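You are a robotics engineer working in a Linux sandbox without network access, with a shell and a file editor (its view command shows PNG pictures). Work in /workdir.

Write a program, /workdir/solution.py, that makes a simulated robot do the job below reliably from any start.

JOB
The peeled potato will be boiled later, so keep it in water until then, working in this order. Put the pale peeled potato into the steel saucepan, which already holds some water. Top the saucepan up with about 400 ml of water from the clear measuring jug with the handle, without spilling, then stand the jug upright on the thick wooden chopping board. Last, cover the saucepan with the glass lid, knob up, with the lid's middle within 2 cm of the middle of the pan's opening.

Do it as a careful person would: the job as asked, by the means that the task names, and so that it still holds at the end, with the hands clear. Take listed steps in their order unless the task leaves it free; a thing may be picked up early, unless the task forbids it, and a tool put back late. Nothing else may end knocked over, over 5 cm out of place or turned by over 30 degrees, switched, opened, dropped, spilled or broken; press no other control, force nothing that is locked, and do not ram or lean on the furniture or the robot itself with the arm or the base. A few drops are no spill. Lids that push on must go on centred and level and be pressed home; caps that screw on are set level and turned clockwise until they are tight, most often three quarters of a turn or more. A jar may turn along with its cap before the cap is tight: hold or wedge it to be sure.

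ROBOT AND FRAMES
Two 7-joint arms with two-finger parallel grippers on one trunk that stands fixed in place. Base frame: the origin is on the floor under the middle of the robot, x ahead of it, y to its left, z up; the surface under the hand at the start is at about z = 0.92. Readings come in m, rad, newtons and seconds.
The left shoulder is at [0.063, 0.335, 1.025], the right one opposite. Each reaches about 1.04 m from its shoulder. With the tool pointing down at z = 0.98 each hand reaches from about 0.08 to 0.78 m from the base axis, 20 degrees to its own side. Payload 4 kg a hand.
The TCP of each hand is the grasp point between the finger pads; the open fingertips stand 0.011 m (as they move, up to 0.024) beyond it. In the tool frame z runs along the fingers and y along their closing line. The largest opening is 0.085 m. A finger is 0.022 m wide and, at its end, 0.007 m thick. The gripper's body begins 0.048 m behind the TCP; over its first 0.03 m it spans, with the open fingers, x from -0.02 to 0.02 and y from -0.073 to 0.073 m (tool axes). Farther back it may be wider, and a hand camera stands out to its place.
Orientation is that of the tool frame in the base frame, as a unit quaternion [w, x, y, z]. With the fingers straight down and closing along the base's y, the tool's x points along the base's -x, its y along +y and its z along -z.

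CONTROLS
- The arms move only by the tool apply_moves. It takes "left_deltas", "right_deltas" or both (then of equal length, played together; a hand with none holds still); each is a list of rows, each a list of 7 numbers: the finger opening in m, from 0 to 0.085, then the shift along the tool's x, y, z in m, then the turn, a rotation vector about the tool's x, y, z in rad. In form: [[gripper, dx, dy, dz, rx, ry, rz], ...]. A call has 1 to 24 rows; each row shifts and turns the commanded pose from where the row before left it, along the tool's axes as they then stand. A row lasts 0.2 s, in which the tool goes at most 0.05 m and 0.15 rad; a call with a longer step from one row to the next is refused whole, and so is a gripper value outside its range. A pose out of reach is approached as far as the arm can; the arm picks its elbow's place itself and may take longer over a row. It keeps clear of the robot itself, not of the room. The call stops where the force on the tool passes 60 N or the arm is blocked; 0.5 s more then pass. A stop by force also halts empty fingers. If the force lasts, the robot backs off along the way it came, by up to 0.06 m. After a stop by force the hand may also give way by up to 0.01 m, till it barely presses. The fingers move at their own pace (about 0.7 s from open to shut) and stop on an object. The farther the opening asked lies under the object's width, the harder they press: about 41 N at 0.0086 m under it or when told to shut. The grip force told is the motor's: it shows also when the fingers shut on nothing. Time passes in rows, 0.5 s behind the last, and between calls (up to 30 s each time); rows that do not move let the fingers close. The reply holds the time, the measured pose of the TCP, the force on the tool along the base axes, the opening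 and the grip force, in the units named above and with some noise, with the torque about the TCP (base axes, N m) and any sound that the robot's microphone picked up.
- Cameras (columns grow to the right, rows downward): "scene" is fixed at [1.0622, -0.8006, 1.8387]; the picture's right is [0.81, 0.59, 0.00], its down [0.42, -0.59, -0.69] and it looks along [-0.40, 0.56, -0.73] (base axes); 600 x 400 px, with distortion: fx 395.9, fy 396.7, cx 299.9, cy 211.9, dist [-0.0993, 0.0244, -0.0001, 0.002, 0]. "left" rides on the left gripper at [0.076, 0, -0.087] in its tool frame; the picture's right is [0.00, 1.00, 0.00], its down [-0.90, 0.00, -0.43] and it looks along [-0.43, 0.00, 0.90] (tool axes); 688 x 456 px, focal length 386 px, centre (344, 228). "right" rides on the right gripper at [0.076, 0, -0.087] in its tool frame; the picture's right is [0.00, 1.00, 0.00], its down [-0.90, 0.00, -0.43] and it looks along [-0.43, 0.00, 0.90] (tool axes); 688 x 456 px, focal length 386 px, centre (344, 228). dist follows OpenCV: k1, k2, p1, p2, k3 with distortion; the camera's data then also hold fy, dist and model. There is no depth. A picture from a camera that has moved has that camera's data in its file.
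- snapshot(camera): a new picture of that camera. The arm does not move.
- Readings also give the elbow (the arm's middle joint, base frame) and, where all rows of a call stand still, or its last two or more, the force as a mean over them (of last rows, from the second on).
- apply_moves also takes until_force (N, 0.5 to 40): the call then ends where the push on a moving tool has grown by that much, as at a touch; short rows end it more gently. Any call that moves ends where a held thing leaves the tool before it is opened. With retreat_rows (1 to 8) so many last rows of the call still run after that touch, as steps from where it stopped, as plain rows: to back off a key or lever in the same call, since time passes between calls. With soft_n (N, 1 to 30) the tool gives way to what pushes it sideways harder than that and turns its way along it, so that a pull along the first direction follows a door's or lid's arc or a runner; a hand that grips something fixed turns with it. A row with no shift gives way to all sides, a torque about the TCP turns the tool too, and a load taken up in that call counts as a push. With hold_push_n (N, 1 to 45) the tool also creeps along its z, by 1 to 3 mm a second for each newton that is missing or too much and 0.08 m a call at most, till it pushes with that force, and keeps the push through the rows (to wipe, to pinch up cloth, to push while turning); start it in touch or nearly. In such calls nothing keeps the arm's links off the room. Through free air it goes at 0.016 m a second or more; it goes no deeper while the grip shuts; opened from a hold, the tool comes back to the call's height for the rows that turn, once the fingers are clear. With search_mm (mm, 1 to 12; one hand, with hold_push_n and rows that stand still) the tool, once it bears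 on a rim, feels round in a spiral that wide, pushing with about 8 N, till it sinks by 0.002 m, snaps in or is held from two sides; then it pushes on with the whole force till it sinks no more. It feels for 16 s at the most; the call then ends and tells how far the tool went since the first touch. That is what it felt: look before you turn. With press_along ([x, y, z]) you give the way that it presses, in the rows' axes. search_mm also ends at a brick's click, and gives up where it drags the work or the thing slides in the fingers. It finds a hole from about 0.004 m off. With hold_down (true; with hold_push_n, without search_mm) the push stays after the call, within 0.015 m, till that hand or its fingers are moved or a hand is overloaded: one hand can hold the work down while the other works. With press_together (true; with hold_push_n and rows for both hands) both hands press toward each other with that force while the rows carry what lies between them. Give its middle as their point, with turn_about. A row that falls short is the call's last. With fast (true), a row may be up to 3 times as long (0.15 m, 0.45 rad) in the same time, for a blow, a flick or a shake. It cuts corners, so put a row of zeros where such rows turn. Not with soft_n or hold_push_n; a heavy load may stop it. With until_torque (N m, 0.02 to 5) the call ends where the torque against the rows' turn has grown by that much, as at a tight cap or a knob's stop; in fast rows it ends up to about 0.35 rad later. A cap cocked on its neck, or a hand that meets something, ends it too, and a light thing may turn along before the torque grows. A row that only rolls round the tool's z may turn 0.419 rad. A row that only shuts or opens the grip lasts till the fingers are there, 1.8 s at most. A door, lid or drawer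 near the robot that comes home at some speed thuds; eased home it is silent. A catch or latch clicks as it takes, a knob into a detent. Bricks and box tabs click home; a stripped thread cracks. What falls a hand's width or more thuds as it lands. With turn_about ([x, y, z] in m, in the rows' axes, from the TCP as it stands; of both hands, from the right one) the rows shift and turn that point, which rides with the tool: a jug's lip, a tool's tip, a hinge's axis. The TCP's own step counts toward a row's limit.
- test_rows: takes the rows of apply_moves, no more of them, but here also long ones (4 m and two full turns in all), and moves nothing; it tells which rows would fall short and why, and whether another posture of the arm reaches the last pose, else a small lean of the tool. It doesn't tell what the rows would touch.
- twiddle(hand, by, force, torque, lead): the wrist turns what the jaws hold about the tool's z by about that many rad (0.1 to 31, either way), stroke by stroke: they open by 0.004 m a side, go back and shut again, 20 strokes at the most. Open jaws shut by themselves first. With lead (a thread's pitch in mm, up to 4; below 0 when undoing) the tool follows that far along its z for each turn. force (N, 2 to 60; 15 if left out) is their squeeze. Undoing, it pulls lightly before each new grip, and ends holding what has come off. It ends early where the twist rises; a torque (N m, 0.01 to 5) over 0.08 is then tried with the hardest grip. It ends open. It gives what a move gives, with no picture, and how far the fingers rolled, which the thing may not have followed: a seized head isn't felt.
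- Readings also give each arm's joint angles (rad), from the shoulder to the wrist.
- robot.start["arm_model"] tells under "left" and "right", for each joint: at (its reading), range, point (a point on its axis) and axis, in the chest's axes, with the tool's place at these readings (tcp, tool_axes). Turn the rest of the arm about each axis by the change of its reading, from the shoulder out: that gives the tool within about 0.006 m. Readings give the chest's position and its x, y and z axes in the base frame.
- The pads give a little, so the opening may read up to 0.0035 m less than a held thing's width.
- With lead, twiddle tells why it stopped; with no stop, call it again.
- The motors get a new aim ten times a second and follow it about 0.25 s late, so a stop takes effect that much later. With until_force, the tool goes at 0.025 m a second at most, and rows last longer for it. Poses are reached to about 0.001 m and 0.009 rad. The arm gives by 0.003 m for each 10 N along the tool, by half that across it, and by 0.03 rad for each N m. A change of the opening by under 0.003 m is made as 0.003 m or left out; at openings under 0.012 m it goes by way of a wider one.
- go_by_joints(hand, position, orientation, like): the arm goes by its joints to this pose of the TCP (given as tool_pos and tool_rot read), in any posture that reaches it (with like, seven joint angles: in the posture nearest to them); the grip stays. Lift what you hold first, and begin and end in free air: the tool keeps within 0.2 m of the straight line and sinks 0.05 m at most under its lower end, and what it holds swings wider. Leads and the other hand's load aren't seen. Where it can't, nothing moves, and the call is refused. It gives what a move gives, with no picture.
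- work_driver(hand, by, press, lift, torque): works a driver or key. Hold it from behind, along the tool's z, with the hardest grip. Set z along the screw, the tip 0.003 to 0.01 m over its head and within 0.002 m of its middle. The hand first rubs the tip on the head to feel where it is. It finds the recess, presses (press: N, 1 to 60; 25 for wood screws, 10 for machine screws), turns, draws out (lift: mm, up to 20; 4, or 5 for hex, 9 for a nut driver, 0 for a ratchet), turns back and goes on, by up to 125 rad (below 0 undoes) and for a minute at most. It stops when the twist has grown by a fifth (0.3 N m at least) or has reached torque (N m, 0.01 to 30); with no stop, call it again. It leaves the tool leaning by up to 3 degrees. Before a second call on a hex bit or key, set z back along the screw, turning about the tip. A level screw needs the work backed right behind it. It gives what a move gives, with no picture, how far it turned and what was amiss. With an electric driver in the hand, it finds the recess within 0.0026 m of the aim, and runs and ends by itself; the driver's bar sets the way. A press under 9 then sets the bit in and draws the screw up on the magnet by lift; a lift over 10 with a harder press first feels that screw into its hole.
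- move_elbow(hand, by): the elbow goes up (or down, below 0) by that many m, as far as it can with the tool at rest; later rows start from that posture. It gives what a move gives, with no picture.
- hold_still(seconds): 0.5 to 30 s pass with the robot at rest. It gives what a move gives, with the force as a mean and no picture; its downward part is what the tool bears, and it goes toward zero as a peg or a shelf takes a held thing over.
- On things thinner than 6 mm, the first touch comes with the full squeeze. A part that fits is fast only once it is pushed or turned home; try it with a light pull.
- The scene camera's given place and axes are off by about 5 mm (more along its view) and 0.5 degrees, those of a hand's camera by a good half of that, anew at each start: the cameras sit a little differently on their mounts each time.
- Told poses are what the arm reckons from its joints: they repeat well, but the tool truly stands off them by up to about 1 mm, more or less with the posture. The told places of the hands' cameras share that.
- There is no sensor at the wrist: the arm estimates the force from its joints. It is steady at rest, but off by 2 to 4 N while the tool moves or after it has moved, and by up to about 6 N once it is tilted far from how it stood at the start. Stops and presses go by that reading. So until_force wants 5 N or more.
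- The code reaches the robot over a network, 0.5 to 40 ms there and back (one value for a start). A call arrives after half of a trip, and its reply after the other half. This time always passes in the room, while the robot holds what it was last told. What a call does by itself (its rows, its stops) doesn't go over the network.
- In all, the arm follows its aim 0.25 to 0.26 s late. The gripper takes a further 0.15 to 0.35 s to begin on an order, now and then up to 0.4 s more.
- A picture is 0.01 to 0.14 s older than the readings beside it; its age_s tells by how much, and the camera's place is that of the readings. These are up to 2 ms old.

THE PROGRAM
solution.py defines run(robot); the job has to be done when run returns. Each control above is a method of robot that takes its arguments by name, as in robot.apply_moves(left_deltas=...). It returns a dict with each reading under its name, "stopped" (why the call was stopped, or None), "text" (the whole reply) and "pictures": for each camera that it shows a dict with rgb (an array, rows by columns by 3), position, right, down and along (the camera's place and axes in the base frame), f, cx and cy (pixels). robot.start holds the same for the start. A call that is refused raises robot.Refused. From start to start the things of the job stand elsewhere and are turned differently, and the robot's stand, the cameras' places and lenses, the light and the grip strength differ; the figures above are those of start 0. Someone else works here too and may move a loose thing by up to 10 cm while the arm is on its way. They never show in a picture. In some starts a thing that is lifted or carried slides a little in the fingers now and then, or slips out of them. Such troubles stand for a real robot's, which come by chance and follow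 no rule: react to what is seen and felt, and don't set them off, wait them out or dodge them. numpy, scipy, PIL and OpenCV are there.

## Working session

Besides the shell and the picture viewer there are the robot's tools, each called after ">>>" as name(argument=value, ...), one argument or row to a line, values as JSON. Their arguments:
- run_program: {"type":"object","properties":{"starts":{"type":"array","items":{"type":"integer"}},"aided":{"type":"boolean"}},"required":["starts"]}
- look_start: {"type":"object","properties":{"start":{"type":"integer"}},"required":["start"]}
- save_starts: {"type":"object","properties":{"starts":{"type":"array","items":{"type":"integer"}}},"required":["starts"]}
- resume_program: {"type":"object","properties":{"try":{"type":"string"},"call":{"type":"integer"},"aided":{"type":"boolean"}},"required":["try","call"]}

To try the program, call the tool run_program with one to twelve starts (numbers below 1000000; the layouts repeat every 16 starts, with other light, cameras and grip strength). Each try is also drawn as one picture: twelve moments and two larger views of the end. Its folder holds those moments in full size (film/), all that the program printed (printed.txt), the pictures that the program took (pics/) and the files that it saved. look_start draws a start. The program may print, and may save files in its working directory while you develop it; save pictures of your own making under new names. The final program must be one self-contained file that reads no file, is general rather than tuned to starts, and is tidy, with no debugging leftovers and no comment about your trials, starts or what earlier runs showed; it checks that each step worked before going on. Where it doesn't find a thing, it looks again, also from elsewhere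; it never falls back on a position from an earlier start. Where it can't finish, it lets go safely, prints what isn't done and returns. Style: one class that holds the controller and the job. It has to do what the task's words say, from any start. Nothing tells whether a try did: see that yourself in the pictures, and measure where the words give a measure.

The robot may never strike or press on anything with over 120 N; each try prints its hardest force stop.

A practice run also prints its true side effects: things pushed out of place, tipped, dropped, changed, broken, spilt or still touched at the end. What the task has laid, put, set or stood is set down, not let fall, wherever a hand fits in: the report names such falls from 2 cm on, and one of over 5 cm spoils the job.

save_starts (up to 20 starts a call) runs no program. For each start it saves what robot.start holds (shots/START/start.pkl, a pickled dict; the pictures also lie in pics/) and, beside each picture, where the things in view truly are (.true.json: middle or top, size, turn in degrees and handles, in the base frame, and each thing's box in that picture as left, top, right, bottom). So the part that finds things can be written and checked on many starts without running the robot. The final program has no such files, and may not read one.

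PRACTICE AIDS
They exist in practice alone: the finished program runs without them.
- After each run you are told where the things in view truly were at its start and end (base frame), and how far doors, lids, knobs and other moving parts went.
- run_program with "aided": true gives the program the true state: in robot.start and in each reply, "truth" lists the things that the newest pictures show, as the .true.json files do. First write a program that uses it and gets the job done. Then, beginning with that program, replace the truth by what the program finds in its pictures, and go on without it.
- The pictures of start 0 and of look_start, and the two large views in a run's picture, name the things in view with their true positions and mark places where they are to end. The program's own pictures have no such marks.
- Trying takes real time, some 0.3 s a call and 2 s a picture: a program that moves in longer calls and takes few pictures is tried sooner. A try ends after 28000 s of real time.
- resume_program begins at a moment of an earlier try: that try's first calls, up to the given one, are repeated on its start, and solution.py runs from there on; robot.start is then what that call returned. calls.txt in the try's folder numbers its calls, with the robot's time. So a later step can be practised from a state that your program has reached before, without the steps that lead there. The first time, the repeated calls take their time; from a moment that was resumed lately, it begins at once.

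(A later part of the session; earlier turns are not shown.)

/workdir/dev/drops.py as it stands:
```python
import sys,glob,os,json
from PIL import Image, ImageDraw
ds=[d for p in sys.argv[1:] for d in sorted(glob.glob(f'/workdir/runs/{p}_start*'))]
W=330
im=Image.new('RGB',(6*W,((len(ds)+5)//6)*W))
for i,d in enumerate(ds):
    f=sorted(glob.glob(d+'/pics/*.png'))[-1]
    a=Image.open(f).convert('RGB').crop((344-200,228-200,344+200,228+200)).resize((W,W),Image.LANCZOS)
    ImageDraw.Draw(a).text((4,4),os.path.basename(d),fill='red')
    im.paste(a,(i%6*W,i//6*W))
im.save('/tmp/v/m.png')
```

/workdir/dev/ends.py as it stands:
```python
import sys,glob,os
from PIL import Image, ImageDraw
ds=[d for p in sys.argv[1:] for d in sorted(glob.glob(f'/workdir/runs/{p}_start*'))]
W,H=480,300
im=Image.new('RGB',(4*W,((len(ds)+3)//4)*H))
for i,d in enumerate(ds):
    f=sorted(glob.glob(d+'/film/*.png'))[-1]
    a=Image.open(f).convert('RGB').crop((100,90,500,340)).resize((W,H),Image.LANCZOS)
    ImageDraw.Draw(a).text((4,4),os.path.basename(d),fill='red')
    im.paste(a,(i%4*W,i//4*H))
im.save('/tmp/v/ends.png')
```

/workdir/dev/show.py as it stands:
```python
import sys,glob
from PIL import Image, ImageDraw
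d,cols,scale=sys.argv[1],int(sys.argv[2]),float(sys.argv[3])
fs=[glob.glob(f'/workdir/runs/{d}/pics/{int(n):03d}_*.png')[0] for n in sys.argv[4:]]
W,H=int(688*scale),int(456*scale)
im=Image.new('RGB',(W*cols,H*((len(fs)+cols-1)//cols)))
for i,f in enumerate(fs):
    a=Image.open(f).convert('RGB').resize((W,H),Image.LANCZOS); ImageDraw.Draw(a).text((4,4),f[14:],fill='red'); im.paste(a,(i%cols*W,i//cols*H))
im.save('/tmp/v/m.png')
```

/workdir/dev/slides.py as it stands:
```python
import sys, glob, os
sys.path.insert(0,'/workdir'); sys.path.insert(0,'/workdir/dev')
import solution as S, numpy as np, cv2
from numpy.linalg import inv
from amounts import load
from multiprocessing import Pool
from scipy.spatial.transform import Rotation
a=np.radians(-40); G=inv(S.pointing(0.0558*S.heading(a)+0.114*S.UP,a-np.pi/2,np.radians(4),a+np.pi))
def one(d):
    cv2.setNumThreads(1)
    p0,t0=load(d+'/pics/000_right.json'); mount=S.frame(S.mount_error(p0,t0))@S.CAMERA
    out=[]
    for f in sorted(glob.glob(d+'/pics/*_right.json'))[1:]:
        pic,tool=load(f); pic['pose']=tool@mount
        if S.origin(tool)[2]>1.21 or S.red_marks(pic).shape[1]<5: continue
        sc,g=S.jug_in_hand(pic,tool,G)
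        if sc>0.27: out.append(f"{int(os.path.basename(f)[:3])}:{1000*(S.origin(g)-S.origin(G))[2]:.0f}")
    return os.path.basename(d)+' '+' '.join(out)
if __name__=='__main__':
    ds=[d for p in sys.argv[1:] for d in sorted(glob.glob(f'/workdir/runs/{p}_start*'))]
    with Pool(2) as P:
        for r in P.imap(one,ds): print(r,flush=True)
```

>>> run_program(
  starts=[77029,1239,412000,412001,412002,412003,412004,412005,412006,412007,412008,412009],
)

```text
start 77029: the program ran to its end; ended at 215 s after 120 calls; force stops 0; side effects: none; picture: runs/032_start77029/film.png
truly, at the start (base frame, m): peeled potato middle [0.64, 0.019, 0.982], turned -71.0 degrees; saucepan middle [0.337, -0.02, 0.969], turned 180.0 degrees; measuring jug middle [0.379, -0.238, 0.992], turned -94.0 degrees; chopping board middle [0.759, -0.128, 0.94], turned -90.0 degrees; saucepan lid middle [0.386, 0.33, 0.949], turned 92.0 degrees
truly, at the end (base frame, m): saucepan middle [0.337, -0.02, 0.969], turned 180.0 degrees; measuring jug middle [0.603, -0.284, 1.032], turned -142.0 degrees; chopping board middle [0.759, -0.128, 0.94], turned -90.0 degrees; saucepan lid middle [0.42, -0.019, 1.035], turned 48.0 degrees
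Done.

start 1239: the program ran to its end; ended at 221 s after 125 calls; force stops 0; side effects: none; picture: runs/032_start1239/film.png
truly, at the start (base frame, m): peeled potato middle [0.64, 0.069, 0.982], turned -71.0 degrees; saucepan middle [0.327, 0.091, 0.969], turned 122.0 degrees; measuring jug middle [0.362, -0.348, 0.992], turned -11.0 degrees; chopping board middle [0.759, -0.078, 0.94], turned -90.0 degrees; saucepan lid middle [0.327, 0.531, 0.949], turned 102.0 degrees
truly, at the end (base frame, m): saucepan middle [0.327, 0.091, 0.969], turned 122.0 degrees; measuring jug middle [0.606, -0.228, 1.032], turned -143.0 degrees; chopping board middle [0.759, -0.078, 0.94], turned -90.0 degrees; saucepan lid middle [0.371, 0.021, 1.035], turned 20.0 degrees; potato middle [0.675, -0.416, 0.992], turned -134.0 degrees
Done.

start 412000: the program ran to its end; ended at 218 s after 120 calls; force stops 0; side effects: none; picture: runs/032_start412000/film.png
truly, at the start (base frame, m): peeled potato middle [0.74, 0.019, 0.982], turned -71.0 degrees; saucepan middle [0.437, -0.02, 0.969], turned 180.0 degrees; measuring jug middle [0.429, -0.452, 0.992], turned -21.0 degrees; chopping board middle [0.86, -0.128, 0.94], turned -90.0 degrees; saucepan lid middle [0.405, 0.335, 0.949], turned 148.0 degrees
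truly, at the end (base frame, m): saucepan middle [0.437, -0.02, 0.969], turned 180.0 degrees; measuring jug middle [0.71, -0.281, 1.032], turned -122.0 degrees; chopping board middle [0.86, -0.128, 0.94], turned -90.0 degrees; saucepan lid middle [0.52, -0.021, 1.036], turned 110.0 degrees
Done.

start 412001: the program ran to its end; ended at 261 s after 158 calls; force stops 0; side effects: none; picture: runs/032_start412001/film.png
truly, at the start (base frame, m): peeled potato middle [0.69, 0.069, 0.982], turned -71.0 degrees; saucepan middle [0.387, 0.03, 0.969], turned 180.0 degrees; measuring jug middle [0.413, -0.283, 0.992], turned -39.0 degrees; chopping board middle [0.809, -0.078, 0.94], turned -90.0 degrees; saucepan lid middle [0.343, 0.293, 0.949], turned -46.0 degrees
truly, at the end (base frame, m): saucepan middle [0.387, 0.03, 0.969], turned 180.0 degrees; measuring jug middle [0.654, -0.229, 1.032], turned -142.0 degrees; chopping board middle [0.809, -0.078, 0.94], turned -90.0 degrees; saucepan lid middle [0.469, 0.03, 1.036], turned -85.0 degrees
Trouble (cover the saucepan): the lid is not seen where it was
Trouble (cover the saucepan): the lid slipped out of the fingers
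Done.

start 412002: the program ran to its end; ended at 203 s after 119 calls; force stops 0; side effects: none; picture: runs/032_start412002/film.png
truly, at the start (base frame, m): peeled potato middle [0.69, 0.069, 0.982], turned -71.0 degrees; saucepan middle [0.387, 0.03, 0.969], turned 180.0 degrees; measuring jug middle [0.419, -0.319, 0.992], turned 64.0 degrees; chopping board middle [0.809, -0.078, 0.94], turned -90.0 degrees; saucepan lid middle [0.327, 0.25, 0.949], turned -7.0 degrees
truly, at the end (base frame, m): saucepan middle [0.387, 0.03, 0.969], turned 180.0 degrees; measuring jug middle [0.659, -0.231, 1.032], turned -122.0 degrees; chopping board middle [0.809, -0.078, 0.94], turned -90.0 degrees; saucepan lid middle [0.47, 0.03, 1.035], turned -26.0 degrees
Done.

start 412003: the program ran to its end; ended at 213 s after 121 calls; force stops 0; side effects: none; picture: runs/032_start412003/film.png
truly, at the start (base frame, m): peeled potato middle [0.69, 0.019, 0.982], turned -71.0 degrees; saucepan middle [0.371, 0.171, 0.969], turned 84.0 degrees; measuring jug middle [0.368, -0.288, 0.992], turned 26.0 degrees; chopping board middle [0.809, -0.128, 0.94], turned -90.0 degrees; saucepan lid middle [0.354, 0.469, 0.949], turned -93.0 degrees
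truly, at the end (base frame, m): saucepan middle [0.371, 0.171, 0.969], turned 84.0 degrees; measuring jug middle [0.655, -0.281, 1.032], turned -143.0 degrees; chopping board middle [0.809, -0.128, 0.94], turned -90.0 degrees; saucepan lid middle [0.363, 0.089, 1.035], turned -157.0 degrees
Done.

start 412004: the program ran to its end; ended at 215 s after 121 calls; force stops 0; side effects: none; picture: runs/032_start412004/film.png
truly, at the start (base frame, m): peeled potato middle [0.69, 0.069, 0.982], turned -71.0 degrees; saucepan middle [0.326, 0.002, 0.969], turned -86.0 degrees; measuring jug middle [0.327, -0.388, 0.992], turned 102.0 degrees; chopping board middle [0.809, -0.078, 0.94], turned -90.0 degrees; saucepan lid middle [0.372, 0.386, 0.949], turned -64.0 degrees
truly, at the end (base frame, m): saucepan middle [0.326, 0.002, 0.969], turned -86.0 degrees; measuring jug middle [0.654, -0.239, 1.032], turned -142.0 degrees; chopping board middle [0.809, -0.078, 0.94], turned -90.0 degrees; saucepan lid middle [0.321, 0.085, 1.035], turned -118.0 degrees
Done.

start 412005: the program ran to its end; ended at 212 s after 120 calls; force stops 0; side effects: none; picture: runs/032_start412005/film.png
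truly, at the start (base frame, m): peeled potato middle [0.64, 0.019, 0.982], turned -71.0 degrees; saucepan middle [0.337, -0.02, 0.969], turned 180.0 degrees; measuring jug middle [0.379, -0.238, 0.992], turned -94.0 degrees; chopping board middle [0.759, -0.128, 0.94], turned -90.0 degrees; saucepan lid middle [0.386, 0.33, 0.949], turned 92.0 degrees
truly, at the end (base frame, m): saucepan middle [0.337, -0.02, 0.969], turned 180.0 degrees; measuring jug middle [0.606, -0.284, 1.032], turned -143.0 degrees; chopping board middle [0.759, -0.128, 0.94], turned -90.0 degrees; saucepan lid middle [0.419, -0.021, 1.035], turned 48.0 degrees
Done.

start 412006: the program ran to its end; ended at 206 s after 119 calls; force stops 0; side effects: none; picture: runs/032_start412006/film.png
truly, at the start (base frame, m): peeled potato middle [0.74, -0.031, 0.982], turned -71.0 degrees; saucepan middle [0.437, -0.07, 0.969], turned 180.0 degrees; measuring jug middle [0.42, -0.323, 0.992], turned -84.0 degrees; chopping board middle [0.859, -0.178, 0.94], turned -90.0 degrees; saucepan lid middle [0.454, 0.32, 0.949], turned 159.0 degrees
truly, at the end (base frame, m): saucepan middle [0.437, -0.07, 0.969], turned 180.0 degrees; measuring jug middle [0.712, -0.333, 1.032], turned -121.0 degrees; chopping board middle [0.859, -0.178, 0.94], turned -90.0 degrees; saucepan lid middle [0.521, -0.07, 1.035], turned 120.0 degrees
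Done.

start 412007: the program ran to its end; ended at 215 s after 121 calls; force stops 0; side effects: none; picture: runs/032_start412007/film.png
truly, at the start (base frame, m): peeled potato middle [0.64, 0.069, 0.982], turned -71.0 degrees; saucepan middle [0.327, 0.091, 0.969], turned 122.0 degrees; measuring jug middle [0.362, -0.348, 0.992], turned -11.0 degrees; chopping board middle [0.759, -0.078, 0.94], turned -90.0 degrees; saucepan lid middle [0.327, 0.531, 0.949], turned 102.0 degrees
truly, at the end (base frame, m): saucepan middle [0.327, 0.091, 0.969], turned 122.0 degrees; measuring jug middle [0.611, -0.245, 1.032], turned -122.0 degrees; chopping board middle [0.759, -0.078, 0.94], turned -90.0 degrees; saucepan lid middle [0.373, 0.021, 1.035], turned 19.0 degrees; potato middle [0.675, -0.416, 0.992], turned -134.0 degrees
Done.

start 412008: the program ran to its end; ended at 214 s after 122 calls; force stops 0; side effects: none; picture: runs/032_start412008/film.png
truly, at the start (base frame, m): peeled potato middle [0.69, 0.019, 0.982], turned -71.0 degrees; saucepan middle [0.35, 0.025, 0.969], turned 97.0 degrees; measuring jug middle [0.439, -0.432, 0.992], turned 140.0 degrees; chopping board middle [0.809, -0.128, 0.94], turned -90.0 degrees; saucepan lid middle [0.368, 0.499, 0.949], turned 160.0 degrees
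truly, at the end (base frame, m): saucepan middle [0.35, 0.025, 0.969], turned 97.0 degrees; measuring jug middle [0.657, -0.282, 1.032], turned -123.0 degrees; chopping board middle [0.809, -0.128, 0.94], turned -90.0 degrees; saucepan lid middle [0.36, -0.056, 1.036], turned 78.0 degrees
Done.

start 412009: the program ran to its end; ended at 220 s after 120 calls; force stops 0; side effects: none; picture: runs/032_start412009/film.png
truly, at the start (base frame, m): peeled potato middle [0.69, 0.019, 0.982], turned -71.0 degrees; saucepan middle [0.387, -0.02, 0.969], turned 180.0 degrees; measuring jug middle [0.431, -0.437, 0.992], turned -14.0 degrees; chopping board middle [0.81, -0.128, 0.94], turned -90.0 degrees; saucepan lid middle [0.36, 0.336, 0.949], turned 161.0 degrees
truly, at the end (base frame, m): saucepan middle [0.387, -0.02, 0.969], turned 180.0 degrees; measuring jug middle [0.663, -0.283, 1.032], turned -102.0 degrees; chopping board middle [0.81, -0.128, 0.94], turned -90.0 degrees; saucepan lid middle [0.47, -0.021, 1.035], turned 119.0 degrees
Done.
```

```bash
cd /workdir && python dev/amounts.py 032; python dev/ends.py 032; python dev/drops.py 032; cp /tmp/v/m.png /tmp/v/tops032.png; cp /tmp/v/ends.png /tmp/v/ends032.png; python dev/slides.py 032; python dev/lids.py 032
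```

```text
032_start1239  048:table 477  058:table 477  116:board 27  max tool tilt 72 mount [-2.3 -3.1  6.3]
032_start412000  048:table 498  057:table 494  111:board 65  max tool tilt 70 mount [-1.1  1.1  4.6]
032_start412001  047:table 545  056:table 549  112:board 112  max tool tilt 66 mount [-0.9  0.4 -3.2]
032_start412002  046:table 563  055:table 563  109:board 123  max tool tilt 65 mount [-0.7  3.1  0.1]
032_start412003  049:table 582  057:table 582  112:board 142  max tool tilt 63 mount [-1.6  3.   1.7]
032_start412004  047:table 549  056:table 554  112:board 112  max tool tilt 66 mount [-1.3  0.4  2.3]
032_start412005  044:table 1090  048:table 554  054:table 1070  057:table 559  110:board 119  max tool tilt 65 mount [-3.5 -2.   3.3]
032_start412006  042:table 1110  046:table 526  055:table 526  109:board 85  max tool tilt 68 mount [2.2 2.5 0.7]
032_start412007  048:table 559  056:table 559  110:board 119  max tool tilt 66 mount [ 0.9  1.9 -4.3]
032_start412008  045:table 1110  049:table 485  055:table 1110  058:table 485  112:board 31  max tool tilt 71 mount [1.9 2.  1.4]
032_start412009  044:table 1110  048:table 490  057:table 490  111:board 65  max tool tilt 71 mount [ 1.3 -0.9 -4.3]
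032_start77029  048:table 477  057:table 481  111:board 27  max tool tilt 72 mount [ 2.9  0.7 -0.5]
032_start1239 63:64 67:-0 70:5 78:10 83:12 86:11 88:10 91:10 93:12 100:13 107:14
032_start412000 59:69 62:65 66:-1 69:1 76:1 79:3 82:1 84:0 87:2 89:2 96:3 102:0
032_start412001 60:68 62:65 66:4 69:-1 77:9 81:10 83:9 86:11 88:6 90:10 97:10 103:10
032_start412002 57:68 59:70 63:1 67:-1 74:1 78:2 80:-1 83:1 85:0 88:0 94:1 100:0
032_start412003 62:56 66:1 69:3 76:4 79:2 82:3 84:2 86:-0 89:-1 95:1 102:3
032_start412004 58:69 60:63 64:5 68:0 75:0 78:-0 81:-2 83:1 86:2 88:-1 95:3 102:-1
032_start412005 59:73 62:56 66:3 69:2 74:-0 78:3 80:4 83:3 85:0 88:1 94:2 100:4
032_start412006 57:68 60:59 64:2 67:-3 72:-1 76:-3 78:0 81:-2 83:-2 86:1 92:-2 98:-1
032_start412007 59:74 61:65 65:2 68:0 75:14 79:18 81:19 84:17 86:18 88:17 95:18 101:24
032_start412008 60:77 62:62 66:2 70:1 75:4 79:6 81:6 84:5 86:5 89:6 95:5 102:12
032_start412009 59:72 62:55 66:-1 69:2 76:8 80:11 82:8 85:11 87:9 89:12 96:11 102:8
032_start77029 62:65 66:1 69:2 74:3 78:1 80:2 83:3 85:2 88:3 94:3 100:4
032_start412001 114:(0.344,0.290)z1.15 119:(0.343,0.291)z1.15 121:(0.344,0.291)z1.08 123:(0.376,0.364)z1.01 129:(0.379,0.371)z1.15 131:(0.379,0.371)z1.15 136:(0.379,0.371)z1.15 138:(0.379,0.371)z1.08 140:(0.380,0.371)z1.01 143:(0.380,0.372)z0.98 155:(0.392,0.317)z1.15 159:(0.393,0.317)z1.15 161:(0.393,0.317)z1.09 163:(0.393,0.317)z1.01 167:(0.393,0.318)z0.98
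```

View /tmp/v/tops032.png

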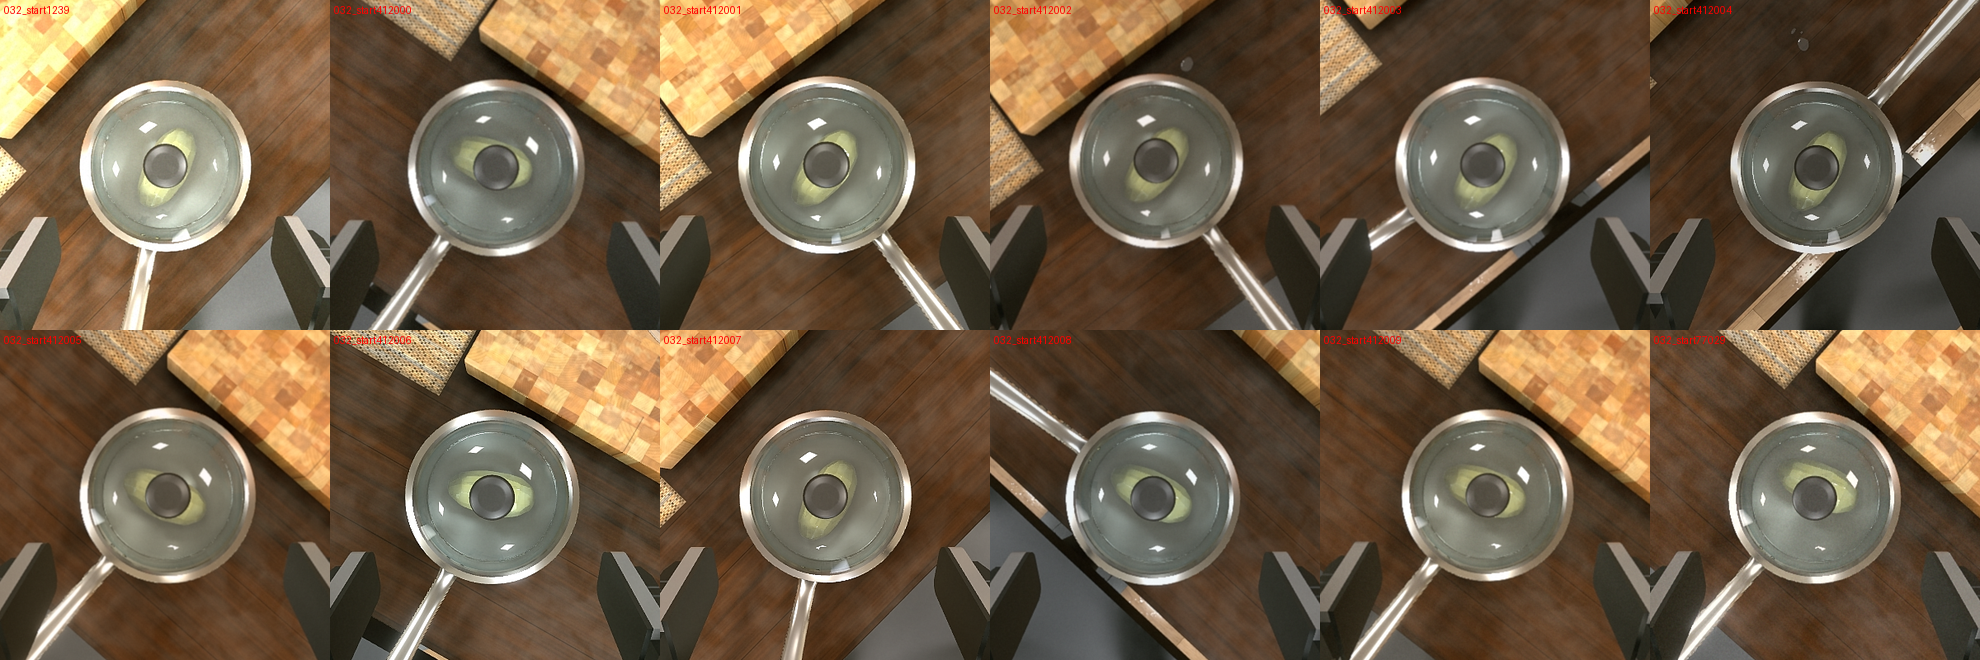

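View /tmp/v/ends032.png

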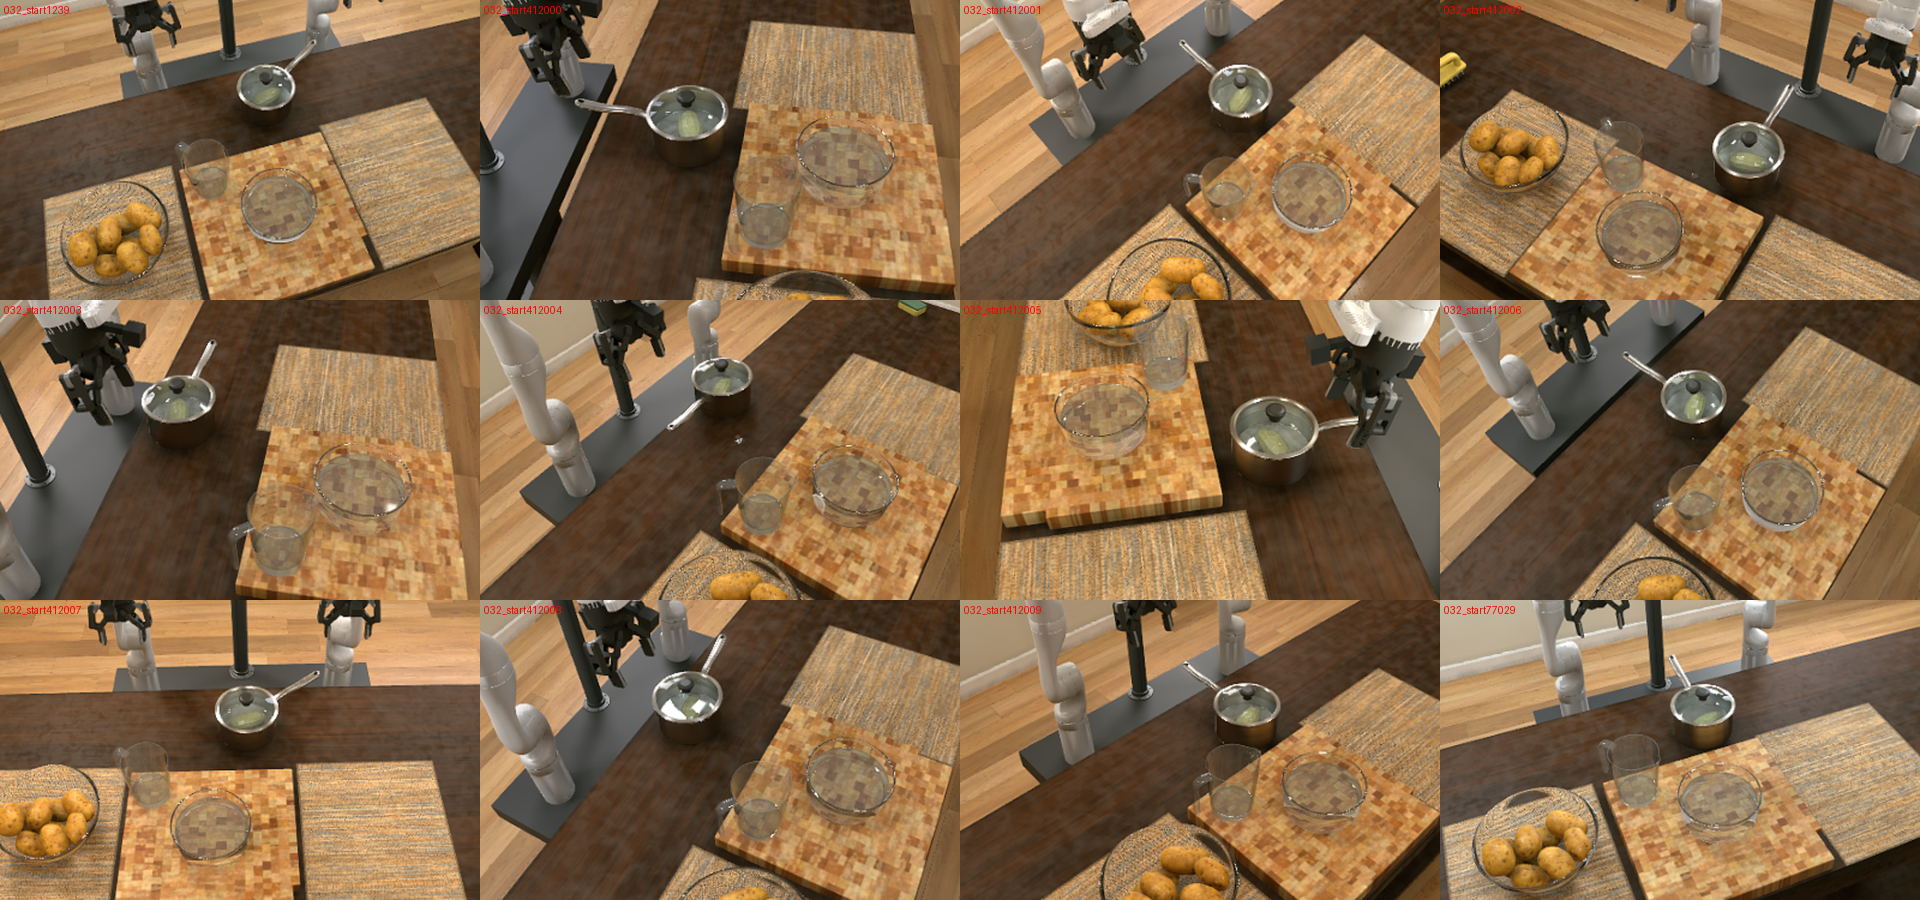

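```bash
cd /workdir && ls runs/032_start412001/pics/*.png | xargs -n1 basename | tr '\n' ' '; sed -n 120,135p runs/032_start412001/calls.txt; for n in 143 146 147 148 155; do cat runs/032_start412001/pics/${n}_*.json 2>/dev/null; echo; done; python dev/show.py 032_start412001 3 0.8 $(ls runs/032_start412001/pics/*.png | xargs -n1 basename | cut -c1-3 | awk '$1>=140 && $1<=159'); ls runs/032_start412001/film
```

```text
000_left.png 000_right.png 000_scene.png 004_left.png 005_right.png 007_left.png 008_right.png 011_left.png 013_left.png 015_left.png 018_left.png 021_left.png 030_right.png 036_right.png 042_left.png 045_left.png 047_right.png 050_left.png 051_right.png 053_left.png 056_right.png 060_right.png 062_right.png 066_right.png 069_right.png 076_left.png 077_right.png 080_left.png 081_right.png 083_right.png 086_right.png 088_right.png 090_right.png 097_right.png 099_left.png 102_left.png 103_right.png 112_right.png 114_left.png 117_left.png 119_left.png 121_left.png 123_left.png 129_left.png 131_left.png 133_left.png 136_left.png 138_left.png 140_left.png 143_left.png 147_left.png 155_left.png 157_left.png 159_left.png 161_left.png 163_left.png 167_left.png 170_left.png 174_left.png 176_right.png 185_left.png 120 202.9 s apply_moves
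121 205.4 s apply_moves
122 205.4 s snapshot
123 208.0 s apply_moves
124 208.7 s apply_moves
125 211.0 s apply_moves
126 212.8 s apply_moves
127 215.1 s apply_moves
128 217.4 s apply_moves
129 217.4 s snapshot
130 220.1 s apply_moves
131 220.1 s snapshot
132 222.7 s apply_moves
133 222.7 s snapshot
134 224.3 s apply_moves
135 224.3 s snapshot
{"position": [0.4329, 0.3781, 1.0787], "right": [0.1169, -0.9931, 0.0029], "down": [-0.9658, -0.113, 0.2333], "along": [-0.2314, -0.0301, -0.9724], "f": 386.1, "cx": 344.0, "cy": 228.0, "age_s": 0.036}

{"position": [0.4331, 0.3783, 1.1035], "right": [0.1166, -0.9932, 0.0028], "down": [-0.9658, -0.1127, 0.2333], "along": [-0.2314, -0.0299, -0.9724], "f": 386.1, "cx": 344.0, "cy": 228.0, "age_s": 0.037}

{"position": [0.3936, 0.3184, 1.2605], "right": [-0.0415, -0.9991, -0.0002], "down": [-0.9991, 0.0415, 0.0037], "along": [-0.0037, 0.0004, -1.0], "f": 386.1, "cx": 344.0, "cy": 228.0, "age_s": 0.021}
00_0s.png
01_23s.png
02_36s.png
03_60s.png
04_76s.png
05_100s.png
06_119s.png
07_145s.png
08_172s.png
09_205s.png
10_230s.png
11_261s.png
```

View /tmp/v/m.png

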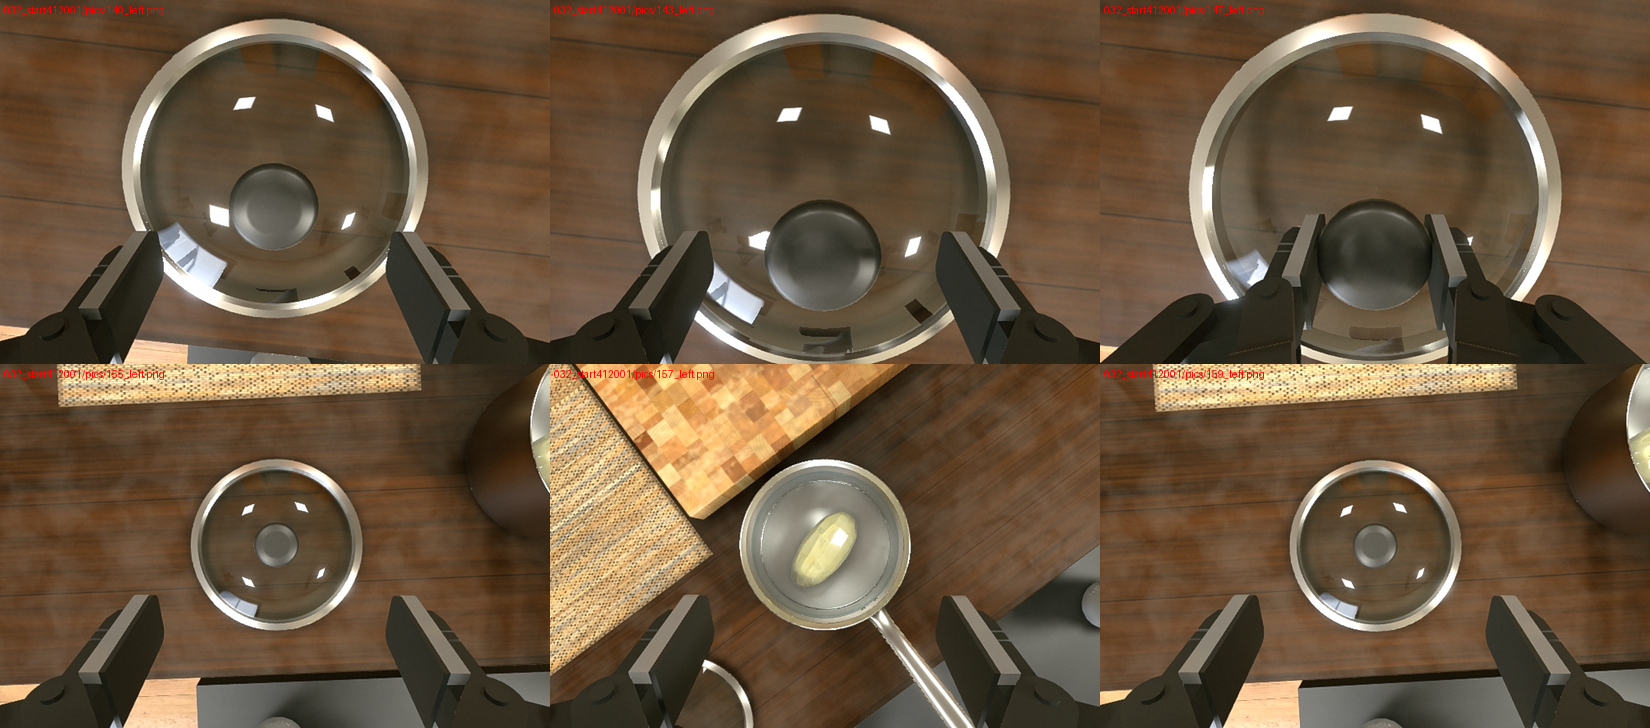

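>>> run_program(
  starts=[412010,412011,412012,412013,412014,412015,412016,412017,412018,412019,412020,412021],
)

```text
start 412010: the program ran to its end; ended at 302 s after 157 calls; force stops 0; side effects: none; picture: runs/033_start412010/film.png
truly, at the start (base frame, m): peeled potato middle [0.69, 0.019, 0.982], turned -71.0 degrees; saucepan middle [0.387, -0.02, 0.969], turned 180.0 degrees; measuring jug middle [0.398, -0.413, 0.992], turned -48.0 degrees; chopping board middle [0.809, -0.128, 0.94], turned -90.0 degrees; saucepan lid middle [0.38, 0.262, 0.949], turned 116.0 degrees
truly, at the end (base frame, m): saucepan middle [0.387, -0.02, 0.969], turned 180.0 degrees; measuring jug middle [0.656, -0.28, 1.032], turned -142.0 degrees; chopping board middle [0.809, -0.128, 0.94], turned -90.0 degrees; saucepan lid middle [0.47, -0.02, 1.035], turned 88.0 degrees
Trouble (pour the water and stand the jug on the board): the jug has slid too far in the fingers
Done.

start 412011: the program ran to its end; ended at 205 s after 119 calls; force stops 0; side effects: none; picture: runs/033_start412011/film.png
truly, at the start (base frame, m): peeled potato middle [0.64, 0.019, 0.982], turned -71.0 degrees; saucepan middle [0.337, -0.02, 0.969], turned 180.0 degrees; measuring jug middle [0.325, -0.266, 0.992], turned 124.0 degrees; chopping board middle [0.759, -0.128, 0.94], turned -90.0 degrees; saucepan lid middle [0.356, 0.22, 0.949], turned -75.0 degrees
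truly, at the end (base frame, m): saucepan middle [0.337, -0.02, 0.969], turned 180.0 degrees; measuring jug middle [0.608, -0.284, 1.032], turned -142.0 degrees; chopping board middle [0.759, -0.128, 0.94], turned -90.0 degrees; saucepan lid middle [0.42, -0.019, 1.036], turned -98.0 degrees
Done.

start 412012: the program ran to its end; ended at 212 s after 119 calls; force stops 0; side effects: none; picture: runs/033_start412012/film.png
truly, at the start (base frame, m): peeled potato middle [0.64, 0.019, 0.982], turned -71.0 degrees; saucepan middle [0.337, -0.02, 0.969], turned 180.0 degrees; measuring jug middle [0.392, -0.393, 0.992], turned -93.0 degrees; chopping board middle [0.759, -0.128, 0.94], turned -90.0 degrees; saucepan lid middle [0.371, 0.362, 0.949], turned 92.0 degrees
truly, at the end (base frame, m): saucepan middle [0.337, -0.02, 0.969], turned 180.0 degrees; measuring jug middle [0.61, -0.291, 1.032], turned -121.0 degrees; chopping board middle [0.759, -0.128, 0.94], turned -90.0 degrees; saucepan lid middle [0.42, -0.021, 1.035], turned 40.0 degrees
Done.

start 412013: the program ran to its end; ended at 358 s after 189 calls; force stops 0; side effects: none; picture: runs/033_start412013/film.png
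truly, at the start (base frame, m): peeled potato middle [0.69, 0.019, 0.982], turned -71.0 degrees; saucepan middle [0.401, -0.137, 0.969], turned -96.0 degrees; measuring jug middle [0.322, -0.442, 0.992], turned 95.0 degrees; chopping board middle [0.809, -0.128, 0.94], turned -90.0 degrees; saucepan lid middle [0.369, 0.454, 0.949], turned -165.0 degrees
truly, at the end (base frame, m): saucepan middle [0.401, -0.137, 0.969], turned -96.0 degrees; measuring jug middle [0.655, -0.283, 1.032], turned -142.0 degrees; chopping board middle [0.809, -0.128, 0.94], turned -90.0 degrees; saucepan lid middle [0.409, -0.053, 1.036], turned 126.0 degrees
Trouble (pour the water and stand the jug on the board): the jug has slid too far in the fingers
Trouble (pour the water and stand the jug on the board): the jug has slid too far in the fingers
Done.

start 412014: the program ran to its end; ended at 211 s after 119 calls; force stops 0; side effects: none; picture: runs/033_start412014/film.png
truly, at the start (base frame, m): peeled potato middle [0.74, 0.019, 0.982], turned -71.0 degrees; saucepan middle [0.437, -0.02, 0.969], turned 180.0 degrees; measuring jug middle [0.402, -0.206, 0.992], turned -168.0 degrees; chopping board middle [0.859, -0.128, 0.94], turned -90.0 degrees; saucepan lid middle [0.377, 0.472, 0.949], turned 95.0 degrees
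truly, at the end (base frame, m): saucepan middle [0.437, -0.02, 0.969], turned 180.0 degrees; measuring jug middle [0.706, -0.276, 1.032], turned -142.0 degrees; chopping board middle [0.859, -0.128, 0.94], turned -90.0 degrees; saucepan lid middle [0.519, -0.02, 1.036], turned 33.0 degrees
Done.

start 412015: the program ran to its end; ended at 231 s after 135 calls; force stops 0; side effects: none; picture: runs/033_start412015/film.png
truly, at the start (base frame, m): peeled potato middle [0.69, 0.019, 0.982], turned -71.0 degrees; saucepan middle [0.387, -0.02, 0.969], turned 180.0 degrees; measuring jug middle [0.379, -0.24, 0.992], turned -82.0 degrees; chopping board middle [0.809, -0.128, 0.94], turned -90.0 degrees; saucepan lid middle [0.344, 0.329, 0.949], turned 1.0 degrees
truly, at the end (base frame, m): saucepan middle [0.387, -0.02, 0.969], turned 180.0 degrees; measuring jug middle [0.658, -0.279, 1.032], turned -121.0 degrees; chopping board middle [0.809, -0.128, 0.94], turned -90.0 degrees; saucepan lid middle [0.469, -0.02, 1.035], turned -26.0 degrees
Trouble (cover the saucepan): the lid is not seen where it was
Done.

start 412016: the program ran to its end; ended at 217 s after 119 calls; force stops 0; side effects: none; picture: runs/033_start412016/film.png
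truly, at the start (base frame, m): peeled potato middle [0.74, 0.019, 0.982], turned -71.0 degrees; saucepan middle [0.437, -0.02, 0.969], turned 180.0 degrees; measuring jug middle [0.429, -0.452, 0.992], turned -21.0 degrees; chopping board middle [0.859, -0.128, 0.94], turned -90.0 degrees; saucepan lid middle [0.405, 0.335, 0.949], turned 148.0 degrees
truly, at the end (base frame, m): saucepan middle [0.437, -0.02, 0.969], turned 180.0 degrees; measuring jug middle [0.71, -0.279, 1.032], turned -121.0 degrees; chopping board middle [0.859, -0.128, 0.94], turned -90.0 degrees; saucepan lid middle [0.519, -0.021, 1.036], turned 112.0 degrees
Done.

start 412017: the program ran to its end; ended at 217 s after 122 calls; force stops 0; side effects: none; picture: runs/033_start412017/film.png
truly, at the start (base frame, m): peeled potato middle [0.69, 0.069, 0.982], turned -71.0 degrees; saucepan middle [0.387, 0.03, 0.969], turned 180.0 degrees; measuring jug middle [0.413, -0.283, 0.992], turned -39.0 degrees; chopping board middle [0.809, -0.078, 0.94], turned -90.0 degrees; saucepan lid middle [0.343, 0.293, 0.949], turned -46.0 degrees
truly, at the end (base frame, m): saucepan middle [0.387, 0.03, 0.969], turned 180.0 degrees; measuring jug middle [0.654, -0.229, 1.032], turned -122.0 degrees; chopping board middle [0.809, -0.078, 0.94], turned -90.0 degrees; saucepan lid middle [0.469, 0.03, 1.036], turned -78.0 degrees
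Done.

start 412018: the program ran to its end; ended at 222 s after 134 calls; force stops 0; side effects: none; picture: runs/033_start412018/film.png
truly, at the start (base frame, m): peeled potato middle [0.69, 0.069, 0.982], turned -71.0 degrees; saucepan middle [0.387, 0.03, 0.969], turned 180.0 degrees; measuring jug middle [0.419, -0.319, 0.992], turned 64.0 degrees; chopping board middle [0.809, -0.078, 0.94], turned -90.0 degrees; saucepan lid middle [0.327, 0.25, 0.949], turned -7.0 degrees
truly, at the end (base frame, m): saucepan middle [0.387, 0.03, 0.969], turned 180.0 degrees; measuring jug middle [0.661, -0.232, 1.032], turned -101.0 degrees; chopping board middle [0.809, -0.078, 0.94], turned -90.0 degrees; saucepan lid middle [0.469, 0.031, 1.035], turned -27.0 degrees
Trouble (cover the saucepan): the lid is not seen where it was
Done.

start 412019: the program ran to its end; ended at 244 s after 141 calls; force stops 0; side effects: none; picture: runs/033_start412019/film.png
truly, at the start (base frame, m): peeled potato middle [0.69, 0.019, 0.982], turned -71.0 degrees; saucepan middle [0.371, 0.171, 0.969], turned 84.0 degrees; measuring jug middle [0.368, -0.288, 0.992], turned 26.0 degrees; chopping board middle [0.809, -0.128, 0.94], turned -90.0 degrees; saucepan lid middle [0.354, 0.469, 0.949], turned -93.0 degrees
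truly, at the end (base frame, m): saucepan middle [0.371, 0.171, 0.969], turned 84.0 degrees; measuring jug middle [0.653, -0.279, 1.032], turned -142.0 degrees; chopping board middle [0.809, -0.128, 0.94], turned -90.0 degrees; saucepan lid middle [0.362, 0.088, 1.036], turned -156.0 degrees
Trouble (cover the saucepan): the lid slipped out of the fingers
Done.

start 412020: the program ran to its end; ended at 218 s after 121 calls; force stops 0; side effects: none; picture: runs/033_start412020/film.png
truly, at the start (base frame, m): peeled potato middle [0.69, 0.069, 0.982], turned -71.0 degrees; saucepan middle [0.326, 0.002, 0.969], turned -86.0 degrees; measuring jug middle [0.327, -0.388, 0.992], turned 102.0 degrees; chopping board middle [0.809, -0.078, 0.94], turned -90.0 degrees; saucepan lid middle [0.372, 0.386, 0.949], turned -64.0 degrees
truly, at the end (base frame, m): saucepan middle [0.326, 0.002, 0.969], turned -86.0 degrees; measuring jug middle [0.656, -0.242, 1.032], turned -122.0 degrees; chopping board middle [0.809, -0.078, 0.94], turned -90.0 degrees; saucepan lid middle [0.321, 0.086, 1.036], turned -118.0 degrees
Done.

start 412021: the program ran to its end; ended at 268 s after 152 calls; force stops 0; side effects: none; picture: runs/033_start412021/film.png
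truly, at the start (base frame, m): peeled potato middle [0.64, 0.019, 0.982], turned -71.0 degrees; saucepan middle [0.337, -0.02, 0.969], turned 180.0 degrees; measuring jug middle [0.379, -0.238, 0.992], turned -94.0 degrees; chopping board middle [0.76, -0.128, 0.94], turned -90.0 degrees; saucepan lid middle [0.386, 0.33, 0.949], turned 92.0 degrees
truly, at the end (base frame, m): saucepan middle [0.337, -0.02, 0.969], turned -180.0 degrees; measuring jug middle [0.605, -0.279, 1.032], turned -142.0 degrees; chopping board middle [0.76, -0.128, 0.94], turned -90.0 degrees; saucepan lid middle [0.419, -0.019, 1.035], turned 51.0 degrees
Trouble (pour the water and stand the jug on the board): the jug has slid too far in the fingers
Done.
```

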